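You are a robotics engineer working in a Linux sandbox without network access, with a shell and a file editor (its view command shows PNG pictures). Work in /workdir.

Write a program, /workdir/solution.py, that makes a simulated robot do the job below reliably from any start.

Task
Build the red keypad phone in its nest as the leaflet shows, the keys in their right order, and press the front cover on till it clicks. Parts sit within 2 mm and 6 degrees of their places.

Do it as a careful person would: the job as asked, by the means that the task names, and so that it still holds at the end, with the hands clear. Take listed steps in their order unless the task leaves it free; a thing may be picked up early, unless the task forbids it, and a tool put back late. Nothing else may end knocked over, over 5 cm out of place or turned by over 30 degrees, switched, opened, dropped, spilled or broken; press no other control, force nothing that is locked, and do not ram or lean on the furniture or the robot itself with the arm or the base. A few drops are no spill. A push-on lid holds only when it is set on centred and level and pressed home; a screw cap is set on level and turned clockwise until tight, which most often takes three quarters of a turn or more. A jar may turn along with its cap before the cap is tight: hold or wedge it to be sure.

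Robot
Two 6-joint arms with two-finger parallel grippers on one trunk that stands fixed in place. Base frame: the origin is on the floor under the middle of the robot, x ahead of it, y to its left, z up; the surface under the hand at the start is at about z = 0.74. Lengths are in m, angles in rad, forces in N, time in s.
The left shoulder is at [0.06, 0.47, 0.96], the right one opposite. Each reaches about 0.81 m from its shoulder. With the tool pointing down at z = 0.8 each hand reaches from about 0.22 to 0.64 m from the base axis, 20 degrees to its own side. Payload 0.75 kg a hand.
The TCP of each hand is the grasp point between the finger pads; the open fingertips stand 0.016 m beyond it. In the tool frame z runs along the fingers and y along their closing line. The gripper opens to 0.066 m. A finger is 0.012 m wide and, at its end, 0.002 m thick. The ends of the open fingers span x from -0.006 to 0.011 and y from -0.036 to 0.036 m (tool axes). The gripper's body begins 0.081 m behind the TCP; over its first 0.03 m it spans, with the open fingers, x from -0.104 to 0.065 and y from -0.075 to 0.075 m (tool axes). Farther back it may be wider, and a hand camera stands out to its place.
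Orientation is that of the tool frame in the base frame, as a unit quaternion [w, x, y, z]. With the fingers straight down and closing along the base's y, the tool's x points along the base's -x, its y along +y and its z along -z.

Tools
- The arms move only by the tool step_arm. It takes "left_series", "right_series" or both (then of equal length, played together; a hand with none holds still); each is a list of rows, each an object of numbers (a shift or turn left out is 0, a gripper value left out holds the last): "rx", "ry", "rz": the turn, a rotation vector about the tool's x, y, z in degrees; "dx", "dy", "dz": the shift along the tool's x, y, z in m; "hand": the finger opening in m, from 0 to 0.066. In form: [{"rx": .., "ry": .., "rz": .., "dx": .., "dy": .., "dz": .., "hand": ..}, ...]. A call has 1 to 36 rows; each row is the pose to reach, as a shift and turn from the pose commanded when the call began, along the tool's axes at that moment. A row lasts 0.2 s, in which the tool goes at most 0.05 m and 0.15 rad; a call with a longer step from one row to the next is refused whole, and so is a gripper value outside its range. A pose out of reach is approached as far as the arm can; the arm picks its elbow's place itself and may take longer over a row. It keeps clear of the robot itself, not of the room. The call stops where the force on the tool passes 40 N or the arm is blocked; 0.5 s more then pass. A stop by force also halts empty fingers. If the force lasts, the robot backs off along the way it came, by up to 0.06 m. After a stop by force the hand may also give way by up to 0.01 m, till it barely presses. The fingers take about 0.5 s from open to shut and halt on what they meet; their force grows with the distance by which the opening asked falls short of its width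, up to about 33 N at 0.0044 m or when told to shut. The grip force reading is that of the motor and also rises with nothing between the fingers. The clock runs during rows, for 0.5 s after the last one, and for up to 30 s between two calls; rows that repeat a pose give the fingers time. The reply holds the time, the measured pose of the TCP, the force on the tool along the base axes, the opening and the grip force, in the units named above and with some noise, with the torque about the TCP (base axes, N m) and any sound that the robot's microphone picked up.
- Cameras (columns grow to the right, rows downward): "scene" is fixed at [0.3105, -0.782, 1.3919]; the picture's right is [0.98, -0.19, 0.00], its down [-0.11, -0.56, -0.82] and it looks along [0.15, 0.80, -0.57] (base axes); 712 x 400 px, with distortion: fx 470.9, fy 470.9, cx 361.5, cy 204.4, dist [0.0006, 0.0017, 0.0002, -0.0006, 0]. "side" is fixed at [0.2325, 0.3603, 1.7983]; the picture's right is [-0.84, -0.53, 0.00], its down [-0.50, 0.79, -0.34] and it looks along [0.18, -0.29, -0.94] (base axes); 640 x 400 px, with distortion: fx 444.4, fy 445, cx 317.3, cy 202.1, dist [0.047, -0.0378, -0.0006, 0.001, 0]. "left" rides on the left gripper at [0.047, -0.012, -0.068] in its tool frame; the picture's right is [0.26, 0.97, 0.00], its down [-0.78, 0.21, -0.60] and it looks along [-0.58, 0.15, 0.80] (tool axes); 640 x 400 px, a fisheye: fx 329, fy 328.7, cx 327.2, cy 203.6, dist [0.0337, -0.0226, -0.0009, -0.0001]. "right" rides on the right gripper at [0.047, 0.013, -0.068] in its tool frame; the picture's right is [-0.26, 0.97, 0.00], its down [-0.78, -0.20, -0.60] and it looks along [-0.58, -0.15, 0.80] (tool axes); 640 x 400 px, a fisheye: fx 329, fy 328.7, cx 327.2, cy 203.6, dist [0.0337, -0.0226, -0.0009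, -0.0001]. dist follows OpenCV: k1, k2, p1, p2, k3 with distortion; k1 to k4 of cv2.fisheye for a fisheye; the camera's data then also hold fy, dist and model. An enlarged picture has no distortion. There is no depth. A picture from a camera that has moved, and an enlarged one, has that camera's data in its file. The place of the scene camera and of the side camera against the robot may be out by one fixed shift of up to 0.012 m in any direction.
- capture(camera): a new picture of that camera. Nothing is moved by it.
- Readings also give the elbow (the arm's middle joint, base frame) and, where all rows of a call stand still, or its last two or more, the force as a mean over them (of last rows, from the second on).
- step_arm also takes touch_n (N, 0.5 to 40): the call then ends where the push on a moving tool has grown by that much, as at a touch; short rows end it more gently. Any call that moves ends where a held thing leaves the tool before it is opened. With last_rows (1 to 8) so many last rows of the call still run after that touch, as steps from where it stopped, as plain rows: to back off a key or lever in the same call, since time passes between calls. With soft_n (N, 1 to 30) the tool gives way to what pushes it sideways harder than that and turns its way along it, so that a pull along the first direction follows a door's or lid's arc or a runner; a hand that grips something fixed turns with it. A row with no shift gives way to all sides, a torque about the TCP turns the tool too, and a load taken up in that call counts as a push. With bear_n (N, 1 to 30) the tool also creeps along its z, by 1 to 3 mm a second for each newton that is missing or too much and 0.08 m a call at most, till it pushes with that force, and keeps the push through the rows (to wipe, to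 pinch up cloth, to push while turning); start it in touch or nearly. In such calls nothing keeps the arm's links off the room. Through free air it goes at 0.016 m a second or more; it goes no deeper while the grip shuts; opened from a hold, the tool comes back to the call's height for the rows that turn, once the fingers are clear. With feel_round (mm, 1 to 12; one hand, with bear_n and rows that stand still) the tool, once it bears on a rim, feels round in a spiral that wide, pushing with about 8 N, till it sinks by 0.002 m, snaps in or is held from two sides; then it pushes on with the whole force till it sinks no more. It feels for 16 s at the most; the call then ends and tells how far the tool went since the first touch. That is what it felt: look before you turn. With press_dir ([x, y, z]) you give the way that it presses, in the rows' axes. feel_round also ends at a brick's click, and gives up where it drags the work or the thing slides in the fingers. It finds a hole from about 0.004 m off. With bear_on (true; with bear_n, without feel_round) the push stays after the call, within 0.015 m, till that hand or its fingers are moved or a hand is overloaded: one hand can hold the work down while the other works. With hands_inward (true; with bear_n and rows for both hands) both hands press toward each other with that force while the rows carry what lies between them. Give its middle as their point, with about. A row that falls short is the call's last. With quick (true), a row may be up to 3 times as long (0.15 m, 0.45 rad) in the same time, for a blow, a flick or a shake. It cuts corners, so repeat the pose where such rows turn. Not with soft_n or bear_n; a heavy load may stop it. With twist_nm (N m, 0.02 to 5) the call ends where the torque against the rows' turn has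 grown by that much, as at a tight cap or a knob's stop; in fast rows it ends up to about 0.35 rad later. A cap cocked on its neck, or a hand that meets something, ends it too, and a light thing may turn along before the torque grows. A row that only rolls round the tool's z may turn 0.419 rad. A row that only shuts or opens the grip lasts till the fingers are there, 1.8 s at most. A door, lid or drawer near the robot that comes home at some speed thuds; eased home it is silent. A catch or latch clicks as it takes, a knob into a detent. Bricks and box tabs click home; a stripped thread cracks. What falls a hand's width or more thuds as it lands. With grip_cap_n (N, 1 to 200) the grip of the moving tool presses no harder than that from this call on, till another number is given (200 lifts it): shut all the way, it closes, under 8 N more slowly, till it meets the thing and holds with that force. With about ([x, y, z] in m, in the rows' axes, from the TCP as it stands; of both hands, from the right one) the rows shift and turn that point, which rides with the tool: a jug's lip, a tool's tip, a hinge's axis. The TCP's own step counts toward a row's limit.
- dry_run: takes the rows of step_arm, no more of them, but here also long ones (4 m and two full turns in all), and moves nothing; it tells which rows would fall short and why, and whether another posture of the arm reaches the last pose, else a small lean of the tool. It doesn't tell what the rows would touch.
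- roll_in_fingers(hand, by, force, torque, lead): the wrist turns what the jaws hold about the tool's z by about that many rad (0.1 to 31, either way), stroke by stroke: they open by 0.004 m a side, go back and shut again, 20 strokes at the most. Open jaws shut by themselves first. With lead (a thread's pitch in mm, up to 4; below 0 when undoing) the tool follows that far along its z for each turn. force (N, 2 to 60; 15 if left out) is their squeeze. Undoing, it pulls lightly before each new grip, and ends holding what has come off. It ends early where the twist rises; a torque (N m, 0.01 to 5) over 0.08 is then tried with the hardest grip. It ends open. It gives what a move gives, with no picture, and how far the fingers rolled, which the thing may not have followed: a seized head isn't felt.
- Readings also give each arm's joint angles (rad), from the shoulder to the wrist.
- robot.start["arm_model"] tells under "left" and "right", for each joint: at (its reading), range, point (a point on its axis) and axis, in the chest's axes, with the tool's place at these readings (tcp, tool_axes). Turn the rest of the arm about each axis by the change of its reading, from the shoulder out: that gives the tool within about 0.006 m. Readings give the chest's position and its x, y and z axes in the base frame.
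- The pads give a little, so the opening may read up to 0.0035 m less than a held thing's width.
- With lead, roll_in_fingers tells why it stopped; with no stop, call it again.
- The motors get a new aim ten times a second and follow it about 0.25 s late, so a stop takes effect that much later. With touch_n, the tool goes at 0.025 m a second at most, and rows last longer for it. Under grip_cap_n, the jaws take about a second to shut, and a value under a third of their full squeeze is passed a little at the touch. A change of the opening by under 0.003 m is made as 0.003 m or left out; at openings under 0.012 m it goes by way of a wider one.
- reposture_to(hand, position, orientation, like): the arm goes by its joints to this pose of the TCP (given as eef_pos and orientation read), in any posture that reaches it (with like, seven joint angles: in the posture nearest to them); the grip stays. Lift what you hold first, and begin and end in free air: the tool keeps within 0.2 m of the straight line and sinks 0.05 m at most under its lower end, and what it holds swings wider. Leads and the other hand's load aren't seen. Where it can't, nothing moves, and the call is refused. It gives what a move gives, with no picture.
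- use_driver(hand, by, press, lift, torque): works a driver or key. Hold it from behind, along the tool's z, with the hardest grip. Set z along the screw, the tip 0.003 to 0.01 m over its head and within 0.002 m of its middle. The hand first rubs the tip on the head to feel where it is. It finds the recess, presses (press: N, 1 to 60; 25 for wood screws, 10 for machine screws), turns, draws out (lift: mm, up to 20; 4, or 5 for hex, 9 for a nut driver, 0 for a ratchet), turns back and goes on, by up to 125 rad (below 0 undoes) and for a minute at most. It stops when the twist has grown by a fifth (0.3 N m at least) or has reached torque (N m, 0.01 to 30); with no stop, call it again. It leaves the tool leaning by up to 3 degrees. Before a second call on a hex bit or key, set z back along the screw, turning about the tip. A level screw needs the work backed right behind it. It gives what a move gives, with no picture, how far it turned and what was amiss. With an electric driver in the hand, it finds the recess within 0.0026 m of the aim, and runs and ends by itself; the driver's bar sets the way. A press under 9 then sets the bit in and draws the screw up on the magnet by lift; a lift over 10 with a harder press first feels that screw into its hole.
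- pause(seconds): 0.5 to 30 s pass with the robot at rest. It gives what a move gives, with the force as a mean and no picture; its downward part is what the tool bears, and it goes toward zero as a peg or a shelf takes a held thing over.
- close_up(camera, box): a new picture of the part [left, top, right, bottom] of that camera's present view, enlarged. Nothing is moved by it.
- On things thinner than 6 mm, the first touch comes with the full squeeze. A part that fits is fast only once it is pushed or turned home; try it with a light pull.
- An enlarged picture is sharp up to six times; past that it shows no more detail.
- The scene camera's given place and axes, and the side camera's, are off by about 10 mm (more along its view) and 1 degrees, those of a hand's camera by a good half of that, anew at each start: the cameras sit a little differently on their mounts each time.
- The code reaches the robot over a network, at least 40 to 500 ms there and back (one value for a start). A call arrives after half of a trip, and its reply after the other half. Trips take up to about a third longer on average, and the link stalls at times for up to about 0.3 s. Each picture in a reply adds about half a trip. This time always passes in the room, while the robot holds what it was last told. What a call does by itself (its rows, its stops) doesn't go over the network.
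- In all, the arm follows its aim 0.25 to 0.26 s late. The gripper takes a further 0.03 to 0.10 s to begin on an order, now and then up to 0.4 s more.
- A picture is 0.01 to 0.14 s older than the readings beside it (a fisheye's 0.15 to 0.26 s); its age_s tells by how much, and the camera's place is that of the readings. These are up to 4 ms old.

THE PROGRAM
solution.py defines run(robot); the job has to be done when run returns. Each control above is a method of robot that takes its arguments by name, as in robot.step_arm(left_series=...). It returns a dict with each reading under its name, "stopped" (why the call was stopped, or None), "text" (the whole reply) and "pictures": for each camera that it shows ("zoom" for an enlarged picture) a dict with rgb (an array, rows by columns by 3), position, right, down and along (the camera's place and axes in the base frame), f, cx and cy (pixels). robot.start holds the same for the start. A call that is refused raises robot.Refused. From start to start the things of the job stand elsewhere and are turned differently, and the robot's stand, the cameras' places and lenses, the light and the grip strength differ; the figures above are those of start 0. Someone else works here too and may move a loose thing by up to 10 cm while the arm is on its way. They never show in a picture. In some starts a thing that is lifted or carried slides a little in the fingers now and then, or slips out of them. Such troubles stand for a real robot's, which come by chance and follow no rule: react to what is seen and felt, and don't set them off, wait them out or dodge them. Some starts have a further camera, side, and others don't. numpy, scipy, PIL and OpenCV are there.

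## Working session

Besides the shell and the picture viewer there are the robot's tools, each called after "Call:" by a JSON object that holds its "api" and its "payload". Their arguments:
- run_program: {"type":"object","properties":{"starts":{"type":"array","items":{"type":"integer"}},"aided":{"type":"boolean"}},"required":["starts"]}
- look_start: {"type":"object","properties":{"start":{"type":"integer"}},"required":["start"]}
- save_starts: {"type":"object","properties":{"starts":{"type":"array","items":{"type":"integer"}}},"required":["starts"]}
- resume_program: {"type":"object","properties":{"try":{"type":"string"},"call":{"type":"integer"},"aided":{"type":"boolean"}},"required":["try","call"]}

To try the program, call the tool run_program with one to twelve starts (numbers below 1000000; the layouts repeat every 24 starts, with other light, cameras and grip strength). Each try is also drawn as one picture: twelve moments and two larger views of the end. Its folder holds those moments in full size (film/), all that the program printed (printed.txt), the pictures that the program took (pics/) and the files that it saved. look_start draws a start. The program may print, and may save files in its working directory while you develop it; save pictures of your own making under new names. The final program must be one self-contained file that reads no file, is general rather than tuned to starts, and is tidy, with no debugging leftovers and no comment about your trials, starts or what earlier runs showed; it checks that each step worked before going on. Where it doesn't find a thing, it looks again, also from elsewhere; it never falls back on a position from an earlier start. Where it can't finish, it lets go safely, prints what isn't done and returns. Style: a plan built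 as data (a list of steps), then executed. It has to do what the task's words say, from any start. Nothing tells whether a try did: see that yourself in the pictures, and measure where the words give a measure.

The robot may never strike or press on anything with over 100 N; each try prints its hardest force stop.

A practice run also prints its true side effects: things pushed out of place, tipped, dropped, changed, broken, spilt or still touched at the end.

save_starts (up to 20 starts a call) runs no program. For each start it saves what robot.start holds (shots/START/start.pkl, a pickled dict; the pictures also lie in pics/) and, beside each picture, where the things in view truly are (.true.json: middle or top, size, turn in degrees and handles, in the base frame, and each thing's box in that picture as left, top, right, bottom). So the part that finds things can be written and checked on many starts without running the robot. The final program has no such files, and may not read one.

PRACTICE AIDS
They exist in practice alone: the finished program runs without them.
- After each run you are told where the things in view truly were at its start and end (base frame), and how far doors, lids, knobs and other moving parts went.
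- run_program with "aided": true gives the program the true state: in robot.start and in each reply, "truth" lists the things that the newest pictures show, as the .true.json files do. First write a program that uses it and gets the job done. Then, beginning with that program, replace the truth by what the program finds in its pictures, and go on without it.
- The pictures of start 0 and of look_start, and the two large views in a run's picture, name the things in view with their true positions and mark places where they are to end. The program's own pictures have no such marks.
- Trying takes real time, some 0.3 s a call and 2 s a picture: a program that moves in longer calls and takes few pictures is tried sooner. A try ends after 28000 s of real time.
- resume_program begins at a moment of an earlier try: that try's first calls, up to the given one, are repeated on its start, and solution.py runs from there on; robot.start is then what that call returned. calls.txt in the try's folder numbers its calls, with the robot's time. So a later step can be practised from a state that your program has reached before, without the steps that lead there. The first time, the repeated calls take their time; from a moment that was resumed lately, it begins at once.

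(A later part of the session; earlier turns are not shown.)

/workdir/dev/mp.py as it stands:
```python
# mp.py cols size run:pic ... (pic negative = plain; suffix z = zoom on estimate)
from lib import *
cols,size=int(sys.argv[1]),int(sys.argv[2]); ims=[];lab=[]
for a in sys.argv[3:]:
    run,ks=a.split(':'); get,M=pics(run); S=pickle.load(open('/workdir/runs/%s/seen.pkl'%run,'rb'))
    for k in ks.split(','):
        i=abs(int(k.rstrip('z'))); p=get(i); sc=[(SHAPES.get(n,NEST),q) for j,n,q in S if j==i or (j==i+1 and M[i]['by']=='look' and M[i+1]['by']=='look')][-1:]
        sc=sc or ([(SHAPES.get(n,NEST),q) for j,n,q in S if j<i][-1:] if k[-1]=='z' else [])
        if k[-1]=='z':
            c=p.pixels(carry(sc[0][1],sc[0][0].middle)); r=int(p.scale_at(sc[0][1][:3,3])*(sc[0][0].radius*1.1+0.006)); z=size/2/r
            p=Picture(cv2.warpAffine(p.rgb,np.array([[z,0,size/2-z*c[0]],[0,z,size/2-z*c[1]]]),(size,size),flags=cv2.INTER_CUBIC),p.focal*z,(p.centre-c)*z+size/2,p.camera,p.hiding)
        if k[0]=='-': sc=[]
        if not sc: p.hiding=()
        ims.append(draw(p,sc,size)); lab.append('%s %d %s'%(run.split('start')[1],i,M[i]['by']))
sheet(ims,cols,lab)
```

```bash
cd /workdir/runs; for s in 409 420 421 422 423 424; do echo "== $s"; cat 048_start$s/printed.txt | head -5; grep -c . 048_start$s/log.txt; grep -i -E "trouble|lost|stopped|snap|rake" 048_start$s/log.txt | cut -c1-170 | head -30; done; cat ../dev/lr.sh; cat ../dev/hook.py | head -120
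```

```text
== 409
332
 415  707.2   TROUBLE in sight Lost the display is not where it was pic 96
 907 1542.7    !! step_arm None {'heard': 'snap'}
== 420
337
1008 1518.1    !! step_arm None {'heard': 'snap'}
== 421
418
 437  779.6   TROUBLE in sight Lost the display is not where it was pic 98
1107 1903.2    !! step_arm None {'heard': 'snap'}
== 422
394
1033 1771.2    !! step_arm None {'heard': 'snap'}
== 423
411
 312  622.0    !! step_arm stopped in row 4 (left hand): the held thing left the tool; the commanded pose is now the measured one {'stopped in row 4 (left hand)': 'the he
 312  622.0   TROUBLE in pick Stopped the left arm stopped: stopped in row 4 (left hand): the held thing left the tool; the commanded pose is now the measured one pic 74
 331  663.0    !! step_arm stopped in row 4 (left hand): the force on the tool passed its limit at 40 N (the readings are from after the stop); the commanded pose is now 
 331  663.0   TROUBLE in pick Stopped the left arm stopped: stopped in row 4 (left hand): the force on the tool passed its limit at 40 N (the readings are from after the 
 349  702.5    !! step_arm stopped in row 4 (left hand): the held thing left the tool; the commanded pose is now the measured one {'stopped in row 4 (left hand)': 'the he
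 349  702.5   TROUBLE in pick Stopped the left arm stopped: stopped in row 4 (left hand): the held thing left the tool; the commanded pose is now the measured one pic 80
 371  748.2    !! step_arm stopped in row 7 (left hand): the held thing left the tool; the commanded pose is now the measured one {'stopped in row 7 (left hand)': 'the he
 371  748.2   TROUBLE in put_in_seat Stopped the left arm stopped: stopped in row 7 (left hand): the held thing left the tool; the commanded pose is now the measured one 
 389  784.8   TROUBLE in pick Trouble the fingers have missed the board pic 87
 660 1317.0   TROUBLE in sight Lost the call row is not where it was pic 132
1073 2151.9    !! step_arm None {'heard': 'snap'}
== 424
339
 362  575.0   TROUBLE in pick Trouble the fingers have missed the board pic 82
 985 1573.9    !! step_arm None {'heard': 'snap'}
#!/bin/bash
# lr.sh RUN fromcall tocall : log lines by call number
awk -v a=$2 -v b=$3 '$1+0>=a && $1+0<=b' ../runs/$1/log.txt | sed -e 's/^ *\([0-9]*\) *[0-9.]* */\1 /' -e 's/  */ /g' -e 's/ pic / /' -e 's/ cpu [0-9.]*//' -e 's/ tt .*\] / /' | cut -c1-${4:-170}


# ---- dev hooks
import pickle,os,time,traceback,sys,copy
np.set_printoptions(linewidth=220,suppress=True,precision=1)
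META=[]; SEEN=[]; LOGF=open('log.txt','w'); G=dict(calls=0,t=0,truth={},sounds=[])
TRUE={'red back shell':'back shell','white battery':'battery','ringer speaker':'speaker','vibration motor':'motor','motor':'motor','earpiece':'earpiece','keypad board':'board','key frame':'key frame','small display':'display','red front cover':'front cover','call key row':'call row','key row one to three':'row 123','key row four to six':'row 456','key row seven to nine':'row 789','star key row':'row *0#'}
def log(*a): print('%4d %6.1f'%(G['calls'],G['t']),*a,file=LOGF,flush=True)
def dump(name,x): pickle.dump(x,open(name,'wb'))
def P(p): return '[%.1f %.1f %.1f|y%.1f t%.1f]'%(*(p[:3,3]*1e3),yaw_of(p)/DEG,tilt_of(p)/DEG)
def D(a,b):
    d=difference(a,b); return '(%.2f %.2f %.2f|%.1f %.1f %.1f)'%(*(d[:3]*1e3),*(d[3:]/DEG))
class Proxy:
    def __init__(s,r): s.r=r; s.start=r.start; s.Refused=r.Refused
    def __getattr__(s,n):
        f=getattr(s.r,n)
        def g(**k):
            x=f(**k); G['calls']+=1; G['t']=x.get('time',G['t'])
            if x.get('truth'): G['truth']=x['truth']
            extra={a:b for a,b in x.items() if 'joints allow' not in a and 'cx and cy' not in a and not a.startswith(('left_','right_','chest')) and a not in('time','text','pictures','truth','stopped','stops so far')}
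            if extra or x.get('stopped'): log('   !!',n,x.get('stopped'),str(extra)[:300])
            return x
        return g
def truth(name):
    T=G['truth']
    for t in (T if isinstance(T,list) else []):
        if TRUE.get(t.get('name'))==name: return 'T[%.0f %.0f %.0f|y%.0f t%.0f]'%(t['centre'][0]*1e3,t['centre'][1]*1e3,t['foot_top_z'][0]*1e3,t['yaw'],t['tilt'])
_photo=Arm.photo
def photo(self,*a,**k):
    p=_photo(self,*a,**k); p.number=len(META); G['pic']=p.number
    META.append(dict(side=self.side,focal=p.focal,centre=p.centre,camera=p.camera,read=self.read_joints,opening=self.opening,tool=self.tool,time=self.reply['time'],by=sys._getframe(1).f_code.co_name,truth=G['truth']))
    dump('meta.pkl',META); return p
Arm.photo=photo
def wrap(cls,name,after=None,before=None):
    f=getattr(cls,name)
    def g(self,*a,**k):
        if before: before(self,*a,**k)
        c,t=G['calls'],time.process_time()
        try: r=f(self,*a,**k)
        except Trouble as e:
            if not getattr(e,'told',0): log('  TROUBLE in',name,type(e).__name__,e,'pic',G.get('pic')); e.told=1
            raise
        G['n'],G['cpu']=G['calls']-c,time.process_time()-t
        if after: after(self,r,*a,**k)
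        return r
    setattr(cls,name,g)
def note(name,p): SEEN.append((G.get('pic'),name,p)); dump('seen.pkl',SEEN)
def mv(m):
    h=m.grasp.hold
    return '%s%s%s c%.1f w%.0f o%.0f lean%.0f tip%s'%(m.arm.side[0],'L' if m.grasp.ledge else '' if m.grasp.square is None else '~','>seat' if m.to_seat else '>'+face_up(m.target),m.cost,m.grasp.width*1e3,m.opening*1e3,np.degrees(np.arcsin(h[2,0])),carry(h,TIP)*1e3)+' tool tilt %.0f'%(180-tilt_of(m.target@h)/DEG)+' '+P(m.target)
def cal_after(w,r,side):
    c=w.calibration; n=c.numbers; k=12*list(w.arms).index(side)
    log('cal',side,'off',n[k:k+6]/DEG,'mount',n[k+6:k+9]*1e3,n[k+9:k+12]/DEG,'nest',P(c.nest),'res',np.sqrt((c.misses(n)[30:].reshape(-1,6)**2).mean(1)))
wrap(Workplace,'calibrate',cal_after)
wrap(Workplace,'survey',lambda w,r:log('survey pic',G['pic'],'cpu %.0f missing'%G['cpu'],[n for n in SEATS if n not in w.loose and n not in w.seated]))
def insp(w,r,name,guess):
    s=w.loose[name][0] if r else guess
    note(name,s.pose); log(' inspect',name,r,'pic',G['pic'],P(s.pose),'%.2f'%s.score,'off '+D(w.seat_of(name),s.pose)+' ps %.2f %.2f'%(G['ps'],G['ss']) if np.linalg.norm((w.seat_of(name)-s.pose)[:3,3])<0.03 else '','cpu %.1f'%G['cpu'],truth(name))
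wrap(Workplace,'inspect',insp)
wrap(Workplace,'look_round',lambda w,r,name,c:log(' look_round',name,len(r)))
wrap(Planner,'best_move',lambda s,r,*a,**k:log(' plan',mv(r) if r.arm else 'none>drag c99 w0 o0 lean0 tip[0 0 0]','cpu %.1f'%G['cpu']))
wrap(Planner,'move_as_held',lambda s,r,*a:log(' as held',mv(r),'room %.1f'%(s.finger_room(r.grasp,shifted(r.target,UP*s.rise*r.to_seat))*1e3)))
def sight(h,r,g): note(h.name,r.pose); log('  see pic',G['pic'],P(r.pose),'%.2f'%r.score,'d',D(g.pose,r.pose),truth(h.name) or '')
wrap(Handling,'sight',sight)
def mh(h,r,pic,holds,slips,*x):
    p=h.arm.tool@h.held.pose; G['hd']=np.abs(difference(holds[0],h.held.pose)/np.repeat([0.1*MM,0.2*DEG],3)).max()>1 and 'MOVED'+D(holds[0],h.held.pose) or ''
    if not x: note(h.name,p); log('  see pic',G['pic'],P(p),'%.2f'%h.held.score,'d',D(holds[0],h.held.pose),truth(h.name) or '')
wrap(Handling,'measure_hold',mh)
def sup(h,r):
    s=h.place.seat_of(h.name); p=h.arm.tool@h.held.pose; note(h.name,p); log('  phone pic',G['pic'],D(s,r@s),'%.2f %.2f'%(G.get('ps',0),G.get('ss',0)),'part off',D(r@s,p),'h%.2f'%h.held.score,G['hd'],truth(h.name) or '')
wrap(Handling,'sight_phone',sup)
_fit=fit
def fit(pic,shape,*a,**k):
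    r=_fit(pic,shape,*a,**k)
    if shape.size[1]>0.16: G['ps']=r.score; G['ss']=0
    elif a and a[0].covariance is SUPPORT_DOUBT: G['ss']=r.score
    return r
_rev=Workplace.review
def review(w,*a):
    b=set(w.seated); _rev(w,*a)
    if b-set(w.seated): log(' STRUCK OFF',b-set(w.seated))
Workplace.review=review
wrap(Arm,'settle',lambda a,r,*x,**k:log('  settle n',G['n'],'miss',r*np.repeat([1e3,1/DEG],3)))
wrap(Arm,'land',lambda a,r,g,p,*x:log('  land short %.1f'%(r*1e3),'miss',a.miss(g,p.mean(0))*np.repeat([1e3,1/DEG],3),'q',a.joints[1:3]/DEG))
wrap(Arm,'grip',lambda a,r,o,*x,**k:log('  grip %.1f -> %.1f'%(o*1e3,a.opening*1e3),'F',a.reply[a.side+'_grasp_force']))
for n in('pick','put_on_table','put_in_seat','recover'): wrap(Handling,n,None,lambda h,*a,n=n:log(' >',n))
wrap(Handling,'advance');wrap(Handling,'move')
wrap(Arm,'push',lambda a,r,j,p,f:log('  push',np.round(f,1),'F',a.reply[a.side+'_force'],'sunk',a.miss(tool_at(a.side,j),p)*np.repeat([1e3,1/DEG],3),'clicks',a.clicks))
wrap(Workplace,'note_seated',lambda w,r,n:log(' SEATED',n))
_carry_out=carry_out
def save_state(place,tag):
    keep=[(a,a.robot) for a in place.arms.values()]; over=place.overviews; place.overviews=[]
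    for a,_ in keep: a.robot=None
    def plain(o):
        if isinstance(o,np.ndarray): return o
        if isinstance(o,dict): return {k:plain(v) for k,v in o.items()}
        if isinstance(o,(list,tuple)): return type(o)(plain(v) for v in o)
        if isinstance(o,Arm): return ('ARM',o.side)
        if isinstance(o,Estimate): return ('EST',o.pose,o.covariance,o.score)
        return o
    t=place.table; c=place.calibration
    S=dict(calls=G['calls'],place={k:plain(v) for k,v in vars(place).items() if k not in('table','arms','calibration','robot','phone')},
      table=dict(height=t.height,bare=np.packbits(t.bare),seen=np.packbits(t.seen),leaflet=t.leaflet[::4,::4]),cal={k:plain(v) for k,v in vars(c).items() if k!='arms'},
      arms={s:{k:v for k,v in vars(a).items() if k not in('robot','table','lens','reply')} for s,a in place.arms.items()},lens={s:{k:v for k,v in a.lens.items() if k!='rgb'} for s,a in place.arms.items()})
    dump('state_%s.pkl'%tag,S); place.overviews=over
    for a,r in keep: a.robot=r
def load_state(robot,path):
    S=pickle.load(open(path,'rb')); G['calls']=S['calls']
    robot.start=dict(robot.start); robot.start['pictures']={s:dict(l,rgb=np.zeros((400,640,3),np.uint8)) for s,l in S['lens'].items()}
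    if 'left_eef_pos' not in robot.start or 'right_eef_pos' not in robot.start: robot.start.update({k:v for k,v in robot.pause(seconds=0.5).items() if k!='pictures'})
    w=Workplace(robot)
    def back(o):
        if isinstance(o,tuple) and len(o) and isinstance(o[0],str) and o[0]=='ARM': return w.arms[o[1]]
        if isinstance(o,tuple) and len(o) and isinstance(o[0],str) and o[0]=='EST': return Estimate(*o[1:])
        if isinstance(o,dict): return {k:back(v) for k,v in o.items()}
        if isinstance(o,(list,tuple)): return type(o)(back(v) for v in o)
        return o
    vars(w).update(back(S['place'])); vars(w.calibration).update(back(S['cal']))
    for s,a in w.arms.items(): vars(a).update(S['arms'][s])
    w.seated=list(w.seated)
```

```bash
cd /workdir/dev; ./lr.sh 048_start423 290 440 200 | head -90
```

```text
290 grip 38.6 -> 38.2 F 0.0
298 inspect battery True 71 [512.6 26.9 752.0|y-89.8 t0.3] 0.81 off (-0.13 -0.00 -0.01|0.3 -0.1 0.2) ps 0.55 0.57 None
298 SEATED battery
298 ===== 4 board (resume at call 298)
304 inspect board True 73 [587.0 366.1 748.0|y-82.3 t14.5] 0.69 None
304 plan l>seat c7.7 w50 o60 lean-15 tip[ -0. -51. -0.9] tool tilt 15 [530.6 26.7 757.8|y-90.1 t0.0]
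304 > pick
307 see 74 [586.4 366.2 748.2|y-82.3 t14.8] 0.76 d (-0.12 -0.56 0.17|-0.3 -0.3 -0.0) 
309 settle n 0 miss [-0.4 -0.9 -0.9 -0. 0.2 -0.2]
310 land short -0.2 miss [-0. -1.3 0.2 -0.2 -0.8 -0.3] q [ 35.5 100.3]
311 grip 0.0 -> 49.3 F 12.4
312 !! step_arm stopped in row 4 (left hand): the held thing left the tool; the commanded pose is now the measured one {'stopped in row 4 (left hand)': 'the held thing left the tool; the commanded pos
312 TROUBLE in pick Stopped the left arm stopped: stopped in row 4 (left hand): the held thing left the tool; the commanded pose is now the measured one 74
312 > recover
313 grip 0.0 -> 0.0 F 24.7
314 grip 54.6 -> 55.1 F 0.0
323 inspect board True 76 [584.8 369.5 747.3|y-82.9 t16.8] 0.78 None
323 plan lL>seat c12.0 w10 o17 lean-25 tip[-16.5 14.5 3.3] tool tilt 25 [530.6 26.7 757.8|y-90.1 t0.0]
323 > pick
326 see 77 [584.3 370.0 747.0|y-82.9 t17.2] 0.82 d (-0.56 -0.46 -0.18|-0.4 -0.4 0.0) 
328 settle n 1 miss [-0.7 -0.5 -0.8 -0.1 -0.1 -0.1]
329 land short -0.1 miss [-0.3 -0. 0.1 0. -0.9 -0.1] q [45. 90.2]
330 grip 0.0 -> 9.2 F 20.5
331 !! step_arm stopped in row 4 (left hand): the force on the tool passed its limit at 40 N (the readings are from after the stop); the commanded pose is now the measured one {'stopped in row 4 (left
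331 TROUBLE in pick Stopped the left arm stopped: stopped in row 4 (left hand): the force on the tool passed its limit at 40 N (the readings are from after the stop); the commanded pose is now the mea
331 > recover
332 grip 14.5 -> 15.0 F 0.0
341 inspect board True 79 [583.9 368.6 747.2|y-87.2 t16.6] 0.79 None
341 plan lL>seat c15.9 w10 o17 lean-25 tip[-16.5 14.5 3.3] tool tilt 25 [530.6 26.7 757.8|y-90.1 t0.0]
341 > pick
344 see 80 [583.3 369.3 747.1|y-87.2 t16.9] 0.80 d (-0.69 -0.58 0.07|-0.3 -0.3 0.0) 
346 settle n 1 miss [-0.6 -0.9 0.3 -0.2 0.1 0.1]
347 land short -0.5 miss [-0.9 -0.7 0.5 -0.3 -0.4 0.3] q [46.1 87.6]
348 grip 0.0 -> 9.2 F 20.4
349 !! step_arm stopped in row 4 (left hand): the held thing left the tool; the commanded pose is now the measured one {'stopped in row 4 (left hand)': 'the held thing left the tool; the commanded pos
349 TROUBLE in pick Stopped the left arm stopped: stopped in row 4 (left hand): the held thing left the tool; the commanded pose is now the measured one 80
349 > recover
350 grip 0.0 -> 0.0 F 26.1
351 grip 14.5 -> 15.0 F 0.0
360 inspect board True 82 [584.4 368.9 747.2|y-86.9 t16.6] 0.78 None
360 plan lL>seat c16.7 w10 o17 lean-35 tip[21.7 44.7 4.1] tool tilt 35 [530.6 26.7 757.8|y-90.1 t0.0]
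360 > pick
363 see 83 [583.5 369.2 746.7|y-86.9 t16.7] 0.75 d (-0.49 -0.93 -0.41|-0.3 -0.1 -0.0) 
365 settle n 1 miss [-0.7 -0.1 -0.8 -0.2 -0.1 -0. ]
366 land short -1.2 miss [-0.5 -1. 1.2 -0.4 -0.8 -0. ] q [48.6 85.3]
367 grip 0.0 -> 9.2 F 19.8
370 see 84 [582.4 371.5 773.6|y-86.8 t14.8] 0.71 d (-0.44 -0.57 0.04|-0.7 1.8 -0.1) 
370 as held l>seat c5.7 w10 o66 lean-36 tip[21.1 44.4 4. ] tool tilt 36 [530.6 26.7 757.8|y-90.1 t0.0] room 8.6
370 > put_in_seat
371 !! step_arm stopped in row 7 (left hand): the held thing left the tool; the commanded pose is now the measured one {'stopped in row 7 (left hand)': 'the held thing left the tool; the commanded pos
371 TROUBLE in put_in_seat Stopped the left arm stopped: stopped in row 7 (left hand): the held thing left the tool; the commanded pose is now the measured one 84
371 > recover
372 grip 0.0 -> 0.0 F 23.7
373 grip 14.5 -> 15.0 F 0.1
382 inspect board True 86 [575.6 310.6 748.5|y-82.2 t18.4] 0.70 None
382 plan lL>seat c8.8 w38 o45 lean45 tip[-16.6 27. 4.7] tool tilt 45 [530.6 26.7 757.8|y-90.1 t0.0]
382 > pick
385 see 87 [575.9 310.1 748.7|y-82.2 t18.4] 0.68 d (0.43 0.20 0.38|0.1 0.0 0.0) 
387 settle n 1 miss [ 0.9 -0.4 0.1 -0.3 -0. -0.1]
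388 land short -1.3 miss [ 1.1 -0.9 1.3 -0.4 -0.7 0.1] q [51.2 69.1]
389 grip 0.0 -> 0.5 F 18.5
389 TROUBLE in pick Trouble the fingers have missed the board 87
389 > recover
390 grip 5.8 -> 6.6 F 5.8
398 inspect board True 89 [574.8 318.7 750.5|y-91.2 t7.3] 0.70 None
398 plan l>seat c4.9 w50 o60 lean20 tip[ -0. -51. -0.5] tool tilt 20 [530.6 26.7 757.8|y-90.1 t0.0]
398 > pick
401 see 90 [575.4 319.0 750.7|y-91.2 t7.3] 0.81 d (-0.33 0.63 0.22|-0.1 -0.2 0.0) 
404 settle n 2 miss [-1.1 1.2 -1.3 0.1 0.4 0. ]
407 settle n 2 miss [-0.6 -0.5 -0.6 -0.1 0.2 -0.1]
408 grip 0.0 -> 49.6 F 13.3
411 see 91 [576.3 319.7 780.9|y-90.8 t7.2] 0.85 d (-0.03 0.02 0.60|0.3 0.0 -0.2) 
411 as held l>seat c0.7 w50 o66 lean20 tip[ 0.2 -50.9 -0.4] tool tilt 20 [530.6 26.7 757.8|y-90.1 t0.0] room 5.1
411 > put_in_seat
415 phone 92 (-0.96 0.43 0.02|-0.1 -0.3 -0.1) 0.94 0.93 part off (0.61 -1.25 11.66|0.1 0.3 0.3) h0.90 
416 settle n 0 miss [ 0.7 -0.1 -1.6 -0.2 -0. -0.2]
418 settle n 2 miss [-0. 0.2 -0.1 0.1 -0.1 -0. ]
420 phone 93 (-0.75 0.30 -0.20|-0.2 -0.3 -0.3) 0.94 0.98 part off (-0.02 0.35 6.61|0.0 -0.1 0.2) h0.88 
423 settle n 3 miss [-0. -0. -0.1 0.1 -0.1 0. ]
424 grip 54.9 -> 54.7 F 0.0
432 inspect board True 95 [531.1 26.4 757.9|y-90.1 t0.4] 0.69 off (0.30 0.48 0.01|-0.2 0.2 -0.1) ps 0.55 0.49 None
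432 SEATED board
432 ===== 5 earpiece (resume at call 432)
438 inspect earpiece True 97 [487.7 331.7 750.9|y-90.1 t0.3] 0.93 None
438 plan l>seat c11.0 w14 o24 lean40 tip[0. 2.5 4.5] tool tilt 40 [583.0 26.5 759.6|y-90.1 t4.4]
438 > pick
```

```bash
cd /workdir/dev; for s in 409 420 421 422 423 424; do echo "== $s"; grep -E "SEATED|STRUCK| plan " ../runs/048_start$s/log.txt | awk '{if($3=="plan"){n++}else{printf "%s %s%s(%d,%ds) ", ($3=="STRUCK"?"STRUCK":""), $4,$5,n,$2; n=0}} END{print ""}'; done
```

```text
== 409
 backshell(1,361s)  motor(1,418s)  speaker(1,490s)  battery(1,550s)  board(1,612s)  earpiece(1,679s)  display(3,834s)  keyframe(1,909s)  callrow(1,979s)  row123(1,1072s)  row456(2,1211s)  row789(1,1302s)  row*0#(2,1442s)  frontcover(1,1522s) 
== 420
 backshell(1,309s)  motor(1,379s)  speaker(1,449s)  battery(1,515s)  board(1,575s)  earpiece(1,652s)  display(2,796s)  keyframe(2,939s)  callrow(1,1040s)  row123(1,1120s)  row456(1,1205s)  row789(1,1292s)  row*0#(1,1374s)  frontcover(2,1497s) 
== 421
 backshell(1,358s)  motor(1,423s)  speaker(1,483s)  battery(1,555s)  board(1,638s)  earpiece(1,702s)  display(3,887s)  keyframe(2,1008s)  callrow(2,1148s)  row123(2,1264s)  row456(3,1487s)  row789(2,1601s)  row*0#(2,1760s)  frontcover(2,1880s) 
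== 422
 backshell(1,359s)  motor(1,429s)  speaker(1,489s)  battery(1,556s)  board(1,624s)  earpiece(1,689s)  display(2,817s)  keyframe(2,947s)  callrow(2,1079s)  row123(2,1213s)  row456(2,1337s)  row789(3,1534s)  row*0#(1,1620s)  frontcover(2,1754s) 
== 423
 backshell(1,374s)  motor(1,442s)  speaker(1,516s)  battery(1,590s)  board(6,865s)  earpiece(1,955s)  display(2,1117s)  keyframe(2,1278s)  callrow(2,1470s)  row123(1,1577s)  row456(2,1741s)  row789(1,1845s)  row*0#(1,1948s)  frontcover(2,2120s) 
== 424
 backshell(1,327s)  motor(1,400s)  speaker(1,461s)  battery(1,547s)  board(2,640s)  earpiece(1,708s)  display(2,853s)  keyframe(1,933s)  callrow(2,1081s)  row123(2,1214s)  row456(1,1300s)  row789(1,1386s)  row*0#(1,1466s)  frontcover(1,1557s) 
```

```bash
cd /workdir/dev; export OMP_NUM_THREADS=1 OPENBLAS_NUM_THREADS=1; python mp.py 3 480 048_start423:72,73,74,77,83,86
```

```text
(no output)
```

View /workdir/dev/v.png

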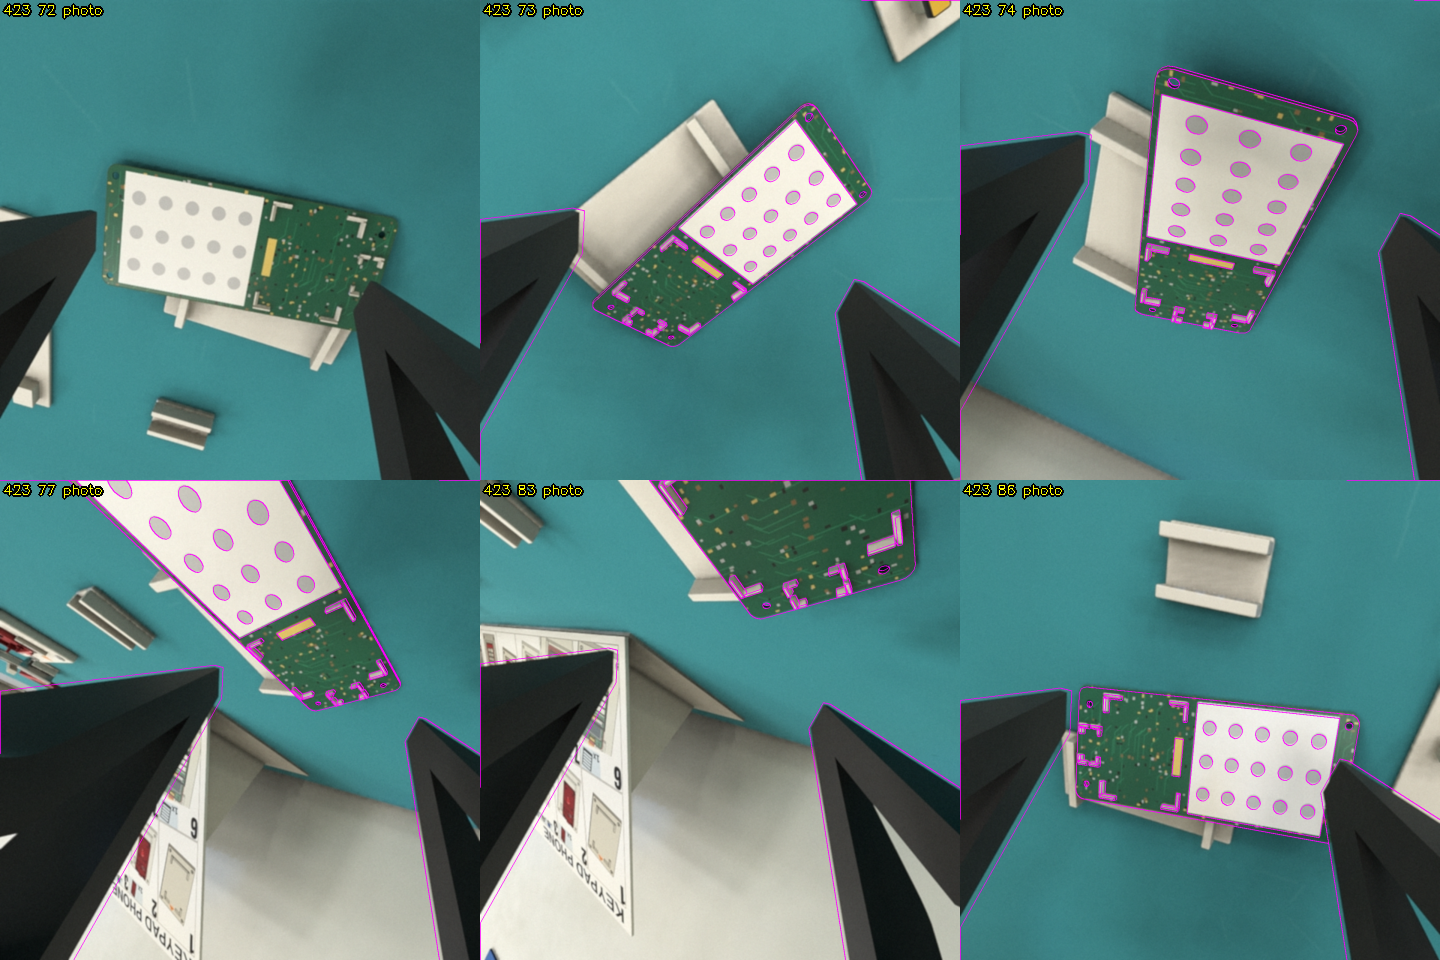

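```bash
cd /workdir/dev; for s in 408 410 411 412 413 414 415 416 417 419; do echo "== $s"; grep -E "TROUBLE|STRUCK" ../runs/046_start$s/log.txt | sed -e 's/  */ /g' | cut -c1-130 | head -14; done
```

```text
== 408
 326 527.2 TROUBLE in pick Stopped the left arm stopped: stopped in row 4 (left hand): the held thing left the tool; the commanded
 420 678.0 TROUBLE in pick Trouble the fingers have missed the earpiece pic 95
 436 719.0 TROUBLE in pick Trouble the fingers have missed the earpiece pic 98
 455 774.0 TROUBLE in pick Trouble the fingers have missed the earpiece pic 101
 472 820.3 TROUBLE in pick Trouble the fingers have missed the earpiece pic 104
 922 1611.6 TROUBLE in pick Trouble the fingers have missed the row 456 pic 177
== 410
 515 788.3 TROUBLE in put_on_table Stopped the right arm stopped: stopped in row 5 (right hand): the held thing left the tool; the
 576 896.8 TROUBLE in land Stopped the left arm stopped: out of reach pic 120
 630 981.5 TROUBLE in grip Stopped the right arm stopped: stopped in row 2 (right hand): the held thing left the tool; the command
 652 1025.1 TROUBLE in put_on_table Stopped the right arm stopped: stopped in row 15 (right hand): the held thing left the tool; t
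 987 1566.6 TROUBLE in move Trouble no hand can take the row 789 and put it down pic 201
1081 1703.8 TROUBLE in move Trouble no hand can take the row 789 and put it down pic 231
1167 1854.6 TROUBLE in move Trouble no hand can take the row 789 and put it down pic 258
1252 1974.4 TROUBLE in move Trouble no hand can take the row 789 and put it down pic 285
1340 2099.2 TROUBLE in move Trouble no hand can take the row 789 and put it down pic 313
1423 2252.0 TROUBLE in move Trouble no hand can take the row 789 and put it down pic 339
== 411
 513 806.0 TROUBLE in sight Lost the key frame is not where it was pic 108
== 412
 327 527.9 TROUBLE in sight Lost the battery is not where it was pic 75
== 413
== 414
1166 2317.3 TROUBLE in pick Trouble the fingers have missed the earpiece pic 231
== 415
 311 522.4 TROUBLE in pick Trouble the fingers have missed the board pic 77
 476 804.0 TROUBLE in sight Lost the key frame is not where it was pic 108
== 416
== 417
 429 698.8 TROUBLE in measure_hold Lost the display is not in the fingers pic 94
 948 1661.4 TROUBLE in pick Trouble the fingers have missed the row 789 pic 167
== 419
```

```bash
cd /workdir/dev; ./lr.sh 046_start408 405 510 170 | head -70
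```

```text
412 inspect earpiece True 94 [591.5 78.6 761.2|y-90.7 t88.1] 0.77 off (0.55 -0.04 2.60|88.0 -0.3 -0.9) ps 0.63 0.72 None
412 plan l>top c18.8 w14 o24 lean-55 tip[0. 1.4 0.9] tool tilt 25 [350.8 20.4 742.0|y-60.0 t30.0]
412 > pick
415 see 95 [591.1 79.2 761.2|y-90.7 t88.1] 0.62 d (-0.63 -0.01 0.46|0.0 -0.0 0.1) 
416 settle n 0 miss [ 0.4 0.2 -1.3 -0.1 0. 0.1]
419 settle n 2 miss [-0.1 -0.1 -0.2 0.1 0.1 -0.2]
420 grip 0.0 -> 16.8 F 12.0
420 TROUBLE in pick Trouble the fingers have missed the earpiece 95
420 > recover
421 grip 22.1 -> 22.1 F 0.1
429 inspect earpiece True 97 [591.8 78.5 760.8|y-91.1 t89.3] 0.74 off (0.66 0.28 2.25|89.2 -1.5 -0.3) ps 0.64 0.73 None
429 plan l>top c20.6 w14 o24 lean60 tip[0. 1. 1.3] tool tilt 30 [350.8 20.4 742.0|y-60.0 t30.0]
429 > pick
432 see 98 [591.5 79.2 760.5|y-91.1 t89.1] 0.59 d (-0.65 -0.26 0.39|-0.2 -0.0 -0.3) 
434 settle n 1 miss [-0.2 0.9 -0.4 0.2 -0.1 0. ]
435 settle n 0 miss [ 0.4 0.1 -0.6 0.2 -0.1 -0.1]
436 grip 0.0 -> 17.0 F 11.9
436 TROUBLE in pick Trouble the fingers have missed the earpiece 98
436 > recover
437 grip 22.3 -> 22.1 F 0.3
445 inspect earpiece True 100 [592.0 79.3 761.6|y-89.9 t88.6] 0.81 off (-0.10 0.49 3.02|88.6 -0.8 1.0) ps 0.63 0.73 None
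445 plan l>top c21.9 w14 o24 lean-45 tip[0. 2.8 0.1] tool tilt 15 [350.8 20.4 742.0|y-60.0 t30.0]
445 > pick
449 see 101 [591.3 78.9 761.7|y-90.0 t89.2] 0.77 d (0.39 0.08 0.73|0.6 -0.2 0.0) 
450 settle n 0 miss [ 0.5 -0. 0.1 0.2 -0.3 0.1]
454 settle n 3 miss [ 0.4 -0.1 0.2 0. 0. 0. ]
455 grip 0.0 -> 16.8 F 12.4
455 TROUBLE in pick Trouble the fingers have missed the earpiece 101
455 > recover
456 grip 22.1 -> 21.9 F 0.0
464 inspect earpiece True 103 [592.0 78.9 761.7|y-89.8 t88.5] 0.75 off (0.23 0.45 3.15|88.4 -0.3 0.5) ps 0.68 0.72 None
464 plan l>top c23.0 w14 o24 lean45 tip[0. 2.8 0.1] tool tilt 15 [350.8 20.4 742.0|y-60.0 t30.0]
464 > pick
467 see 104 [591.3 79.6 761.1|y-89.7 t88.9] 0.70 d (-0.65 -0.60 0.68|0.4 0.1 -0.7) 
470 settle n 2 miss [ 0.1 -0. -0.2 0.2 -0.2 0.1]
471 settle n 0 miss [-0.1 0.7 -0.6 0.1 -0. 0. ]
472 grip 0.0 -> 0.0 F 25.8
472 TROUBLE in pick Trouble the fingers have missed the earpiece 104
472 > recover
473 grip 5.3 -> 6.0 F 0.1
481 inspect earpiece True 106 [621.8 78.4 754.2|y-115.4 t171.0] 0.83 None
481 plan l>far side c49.9 w14 o24 lean35 tip[ 0. -2. 0.1] tool tilt 40 [350.8 21.5 744.3|y-30.0 t105.0]
481 > pick
484 see 107 [622.0 79.7 753.7|y-115.3 t172.0] 0.78 d (-1.33 0.40 0.27|-0.7 -0.8 -0.1) 
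485 settle n 0 miss [-0.8 0.4 -2.5 0.4 0.1 0.1]
487 settle n 1 miss [-0.9 -0. -0.5 0.2 0.2 -0.1]
488 grip 0.0 -> 13.3 F 12.8
491 see 108 [621.7 79.5 781.7|y-116.5 t176.5] 0.76 d (-0.03 -0.40 0.43|-3.5 -2.4 1.5) 
491 as held l>far side c40.4 w14 o66 lean39 tip[-0. -2. -0.8] tool tilt 36 [350.8 21.5 744.3|y-30.0 t105.0] room -1.7
491 > put_on_table
494 settle n 0 miss [-1.2 -0.1 -0. -0. 0.2 -0.1]
495 land short 0.3 miss [-1.5 -0.5 -0.3 -0.6 -0.3 0.1] q [48. 83.5]
497 grip 18.6 -> 18.4 F 0.0
505 inspect earpiece True 110 [352.3 22.8 743.8|y-31.3 t90.3] 0.86 None
505 plan r>top c24.1 w14 o24 lean70 tip[0. 1. 1.8] tool tilt 40 [390.0 9.1 742.0|y180.0 t30.0]
505 > pick
510 see 111 [352.2 22.1 743.5|y-31.3 t89.9] 0.94 d (0.37 -0.37 0.70|-0.4 0.0 0.2) 
```

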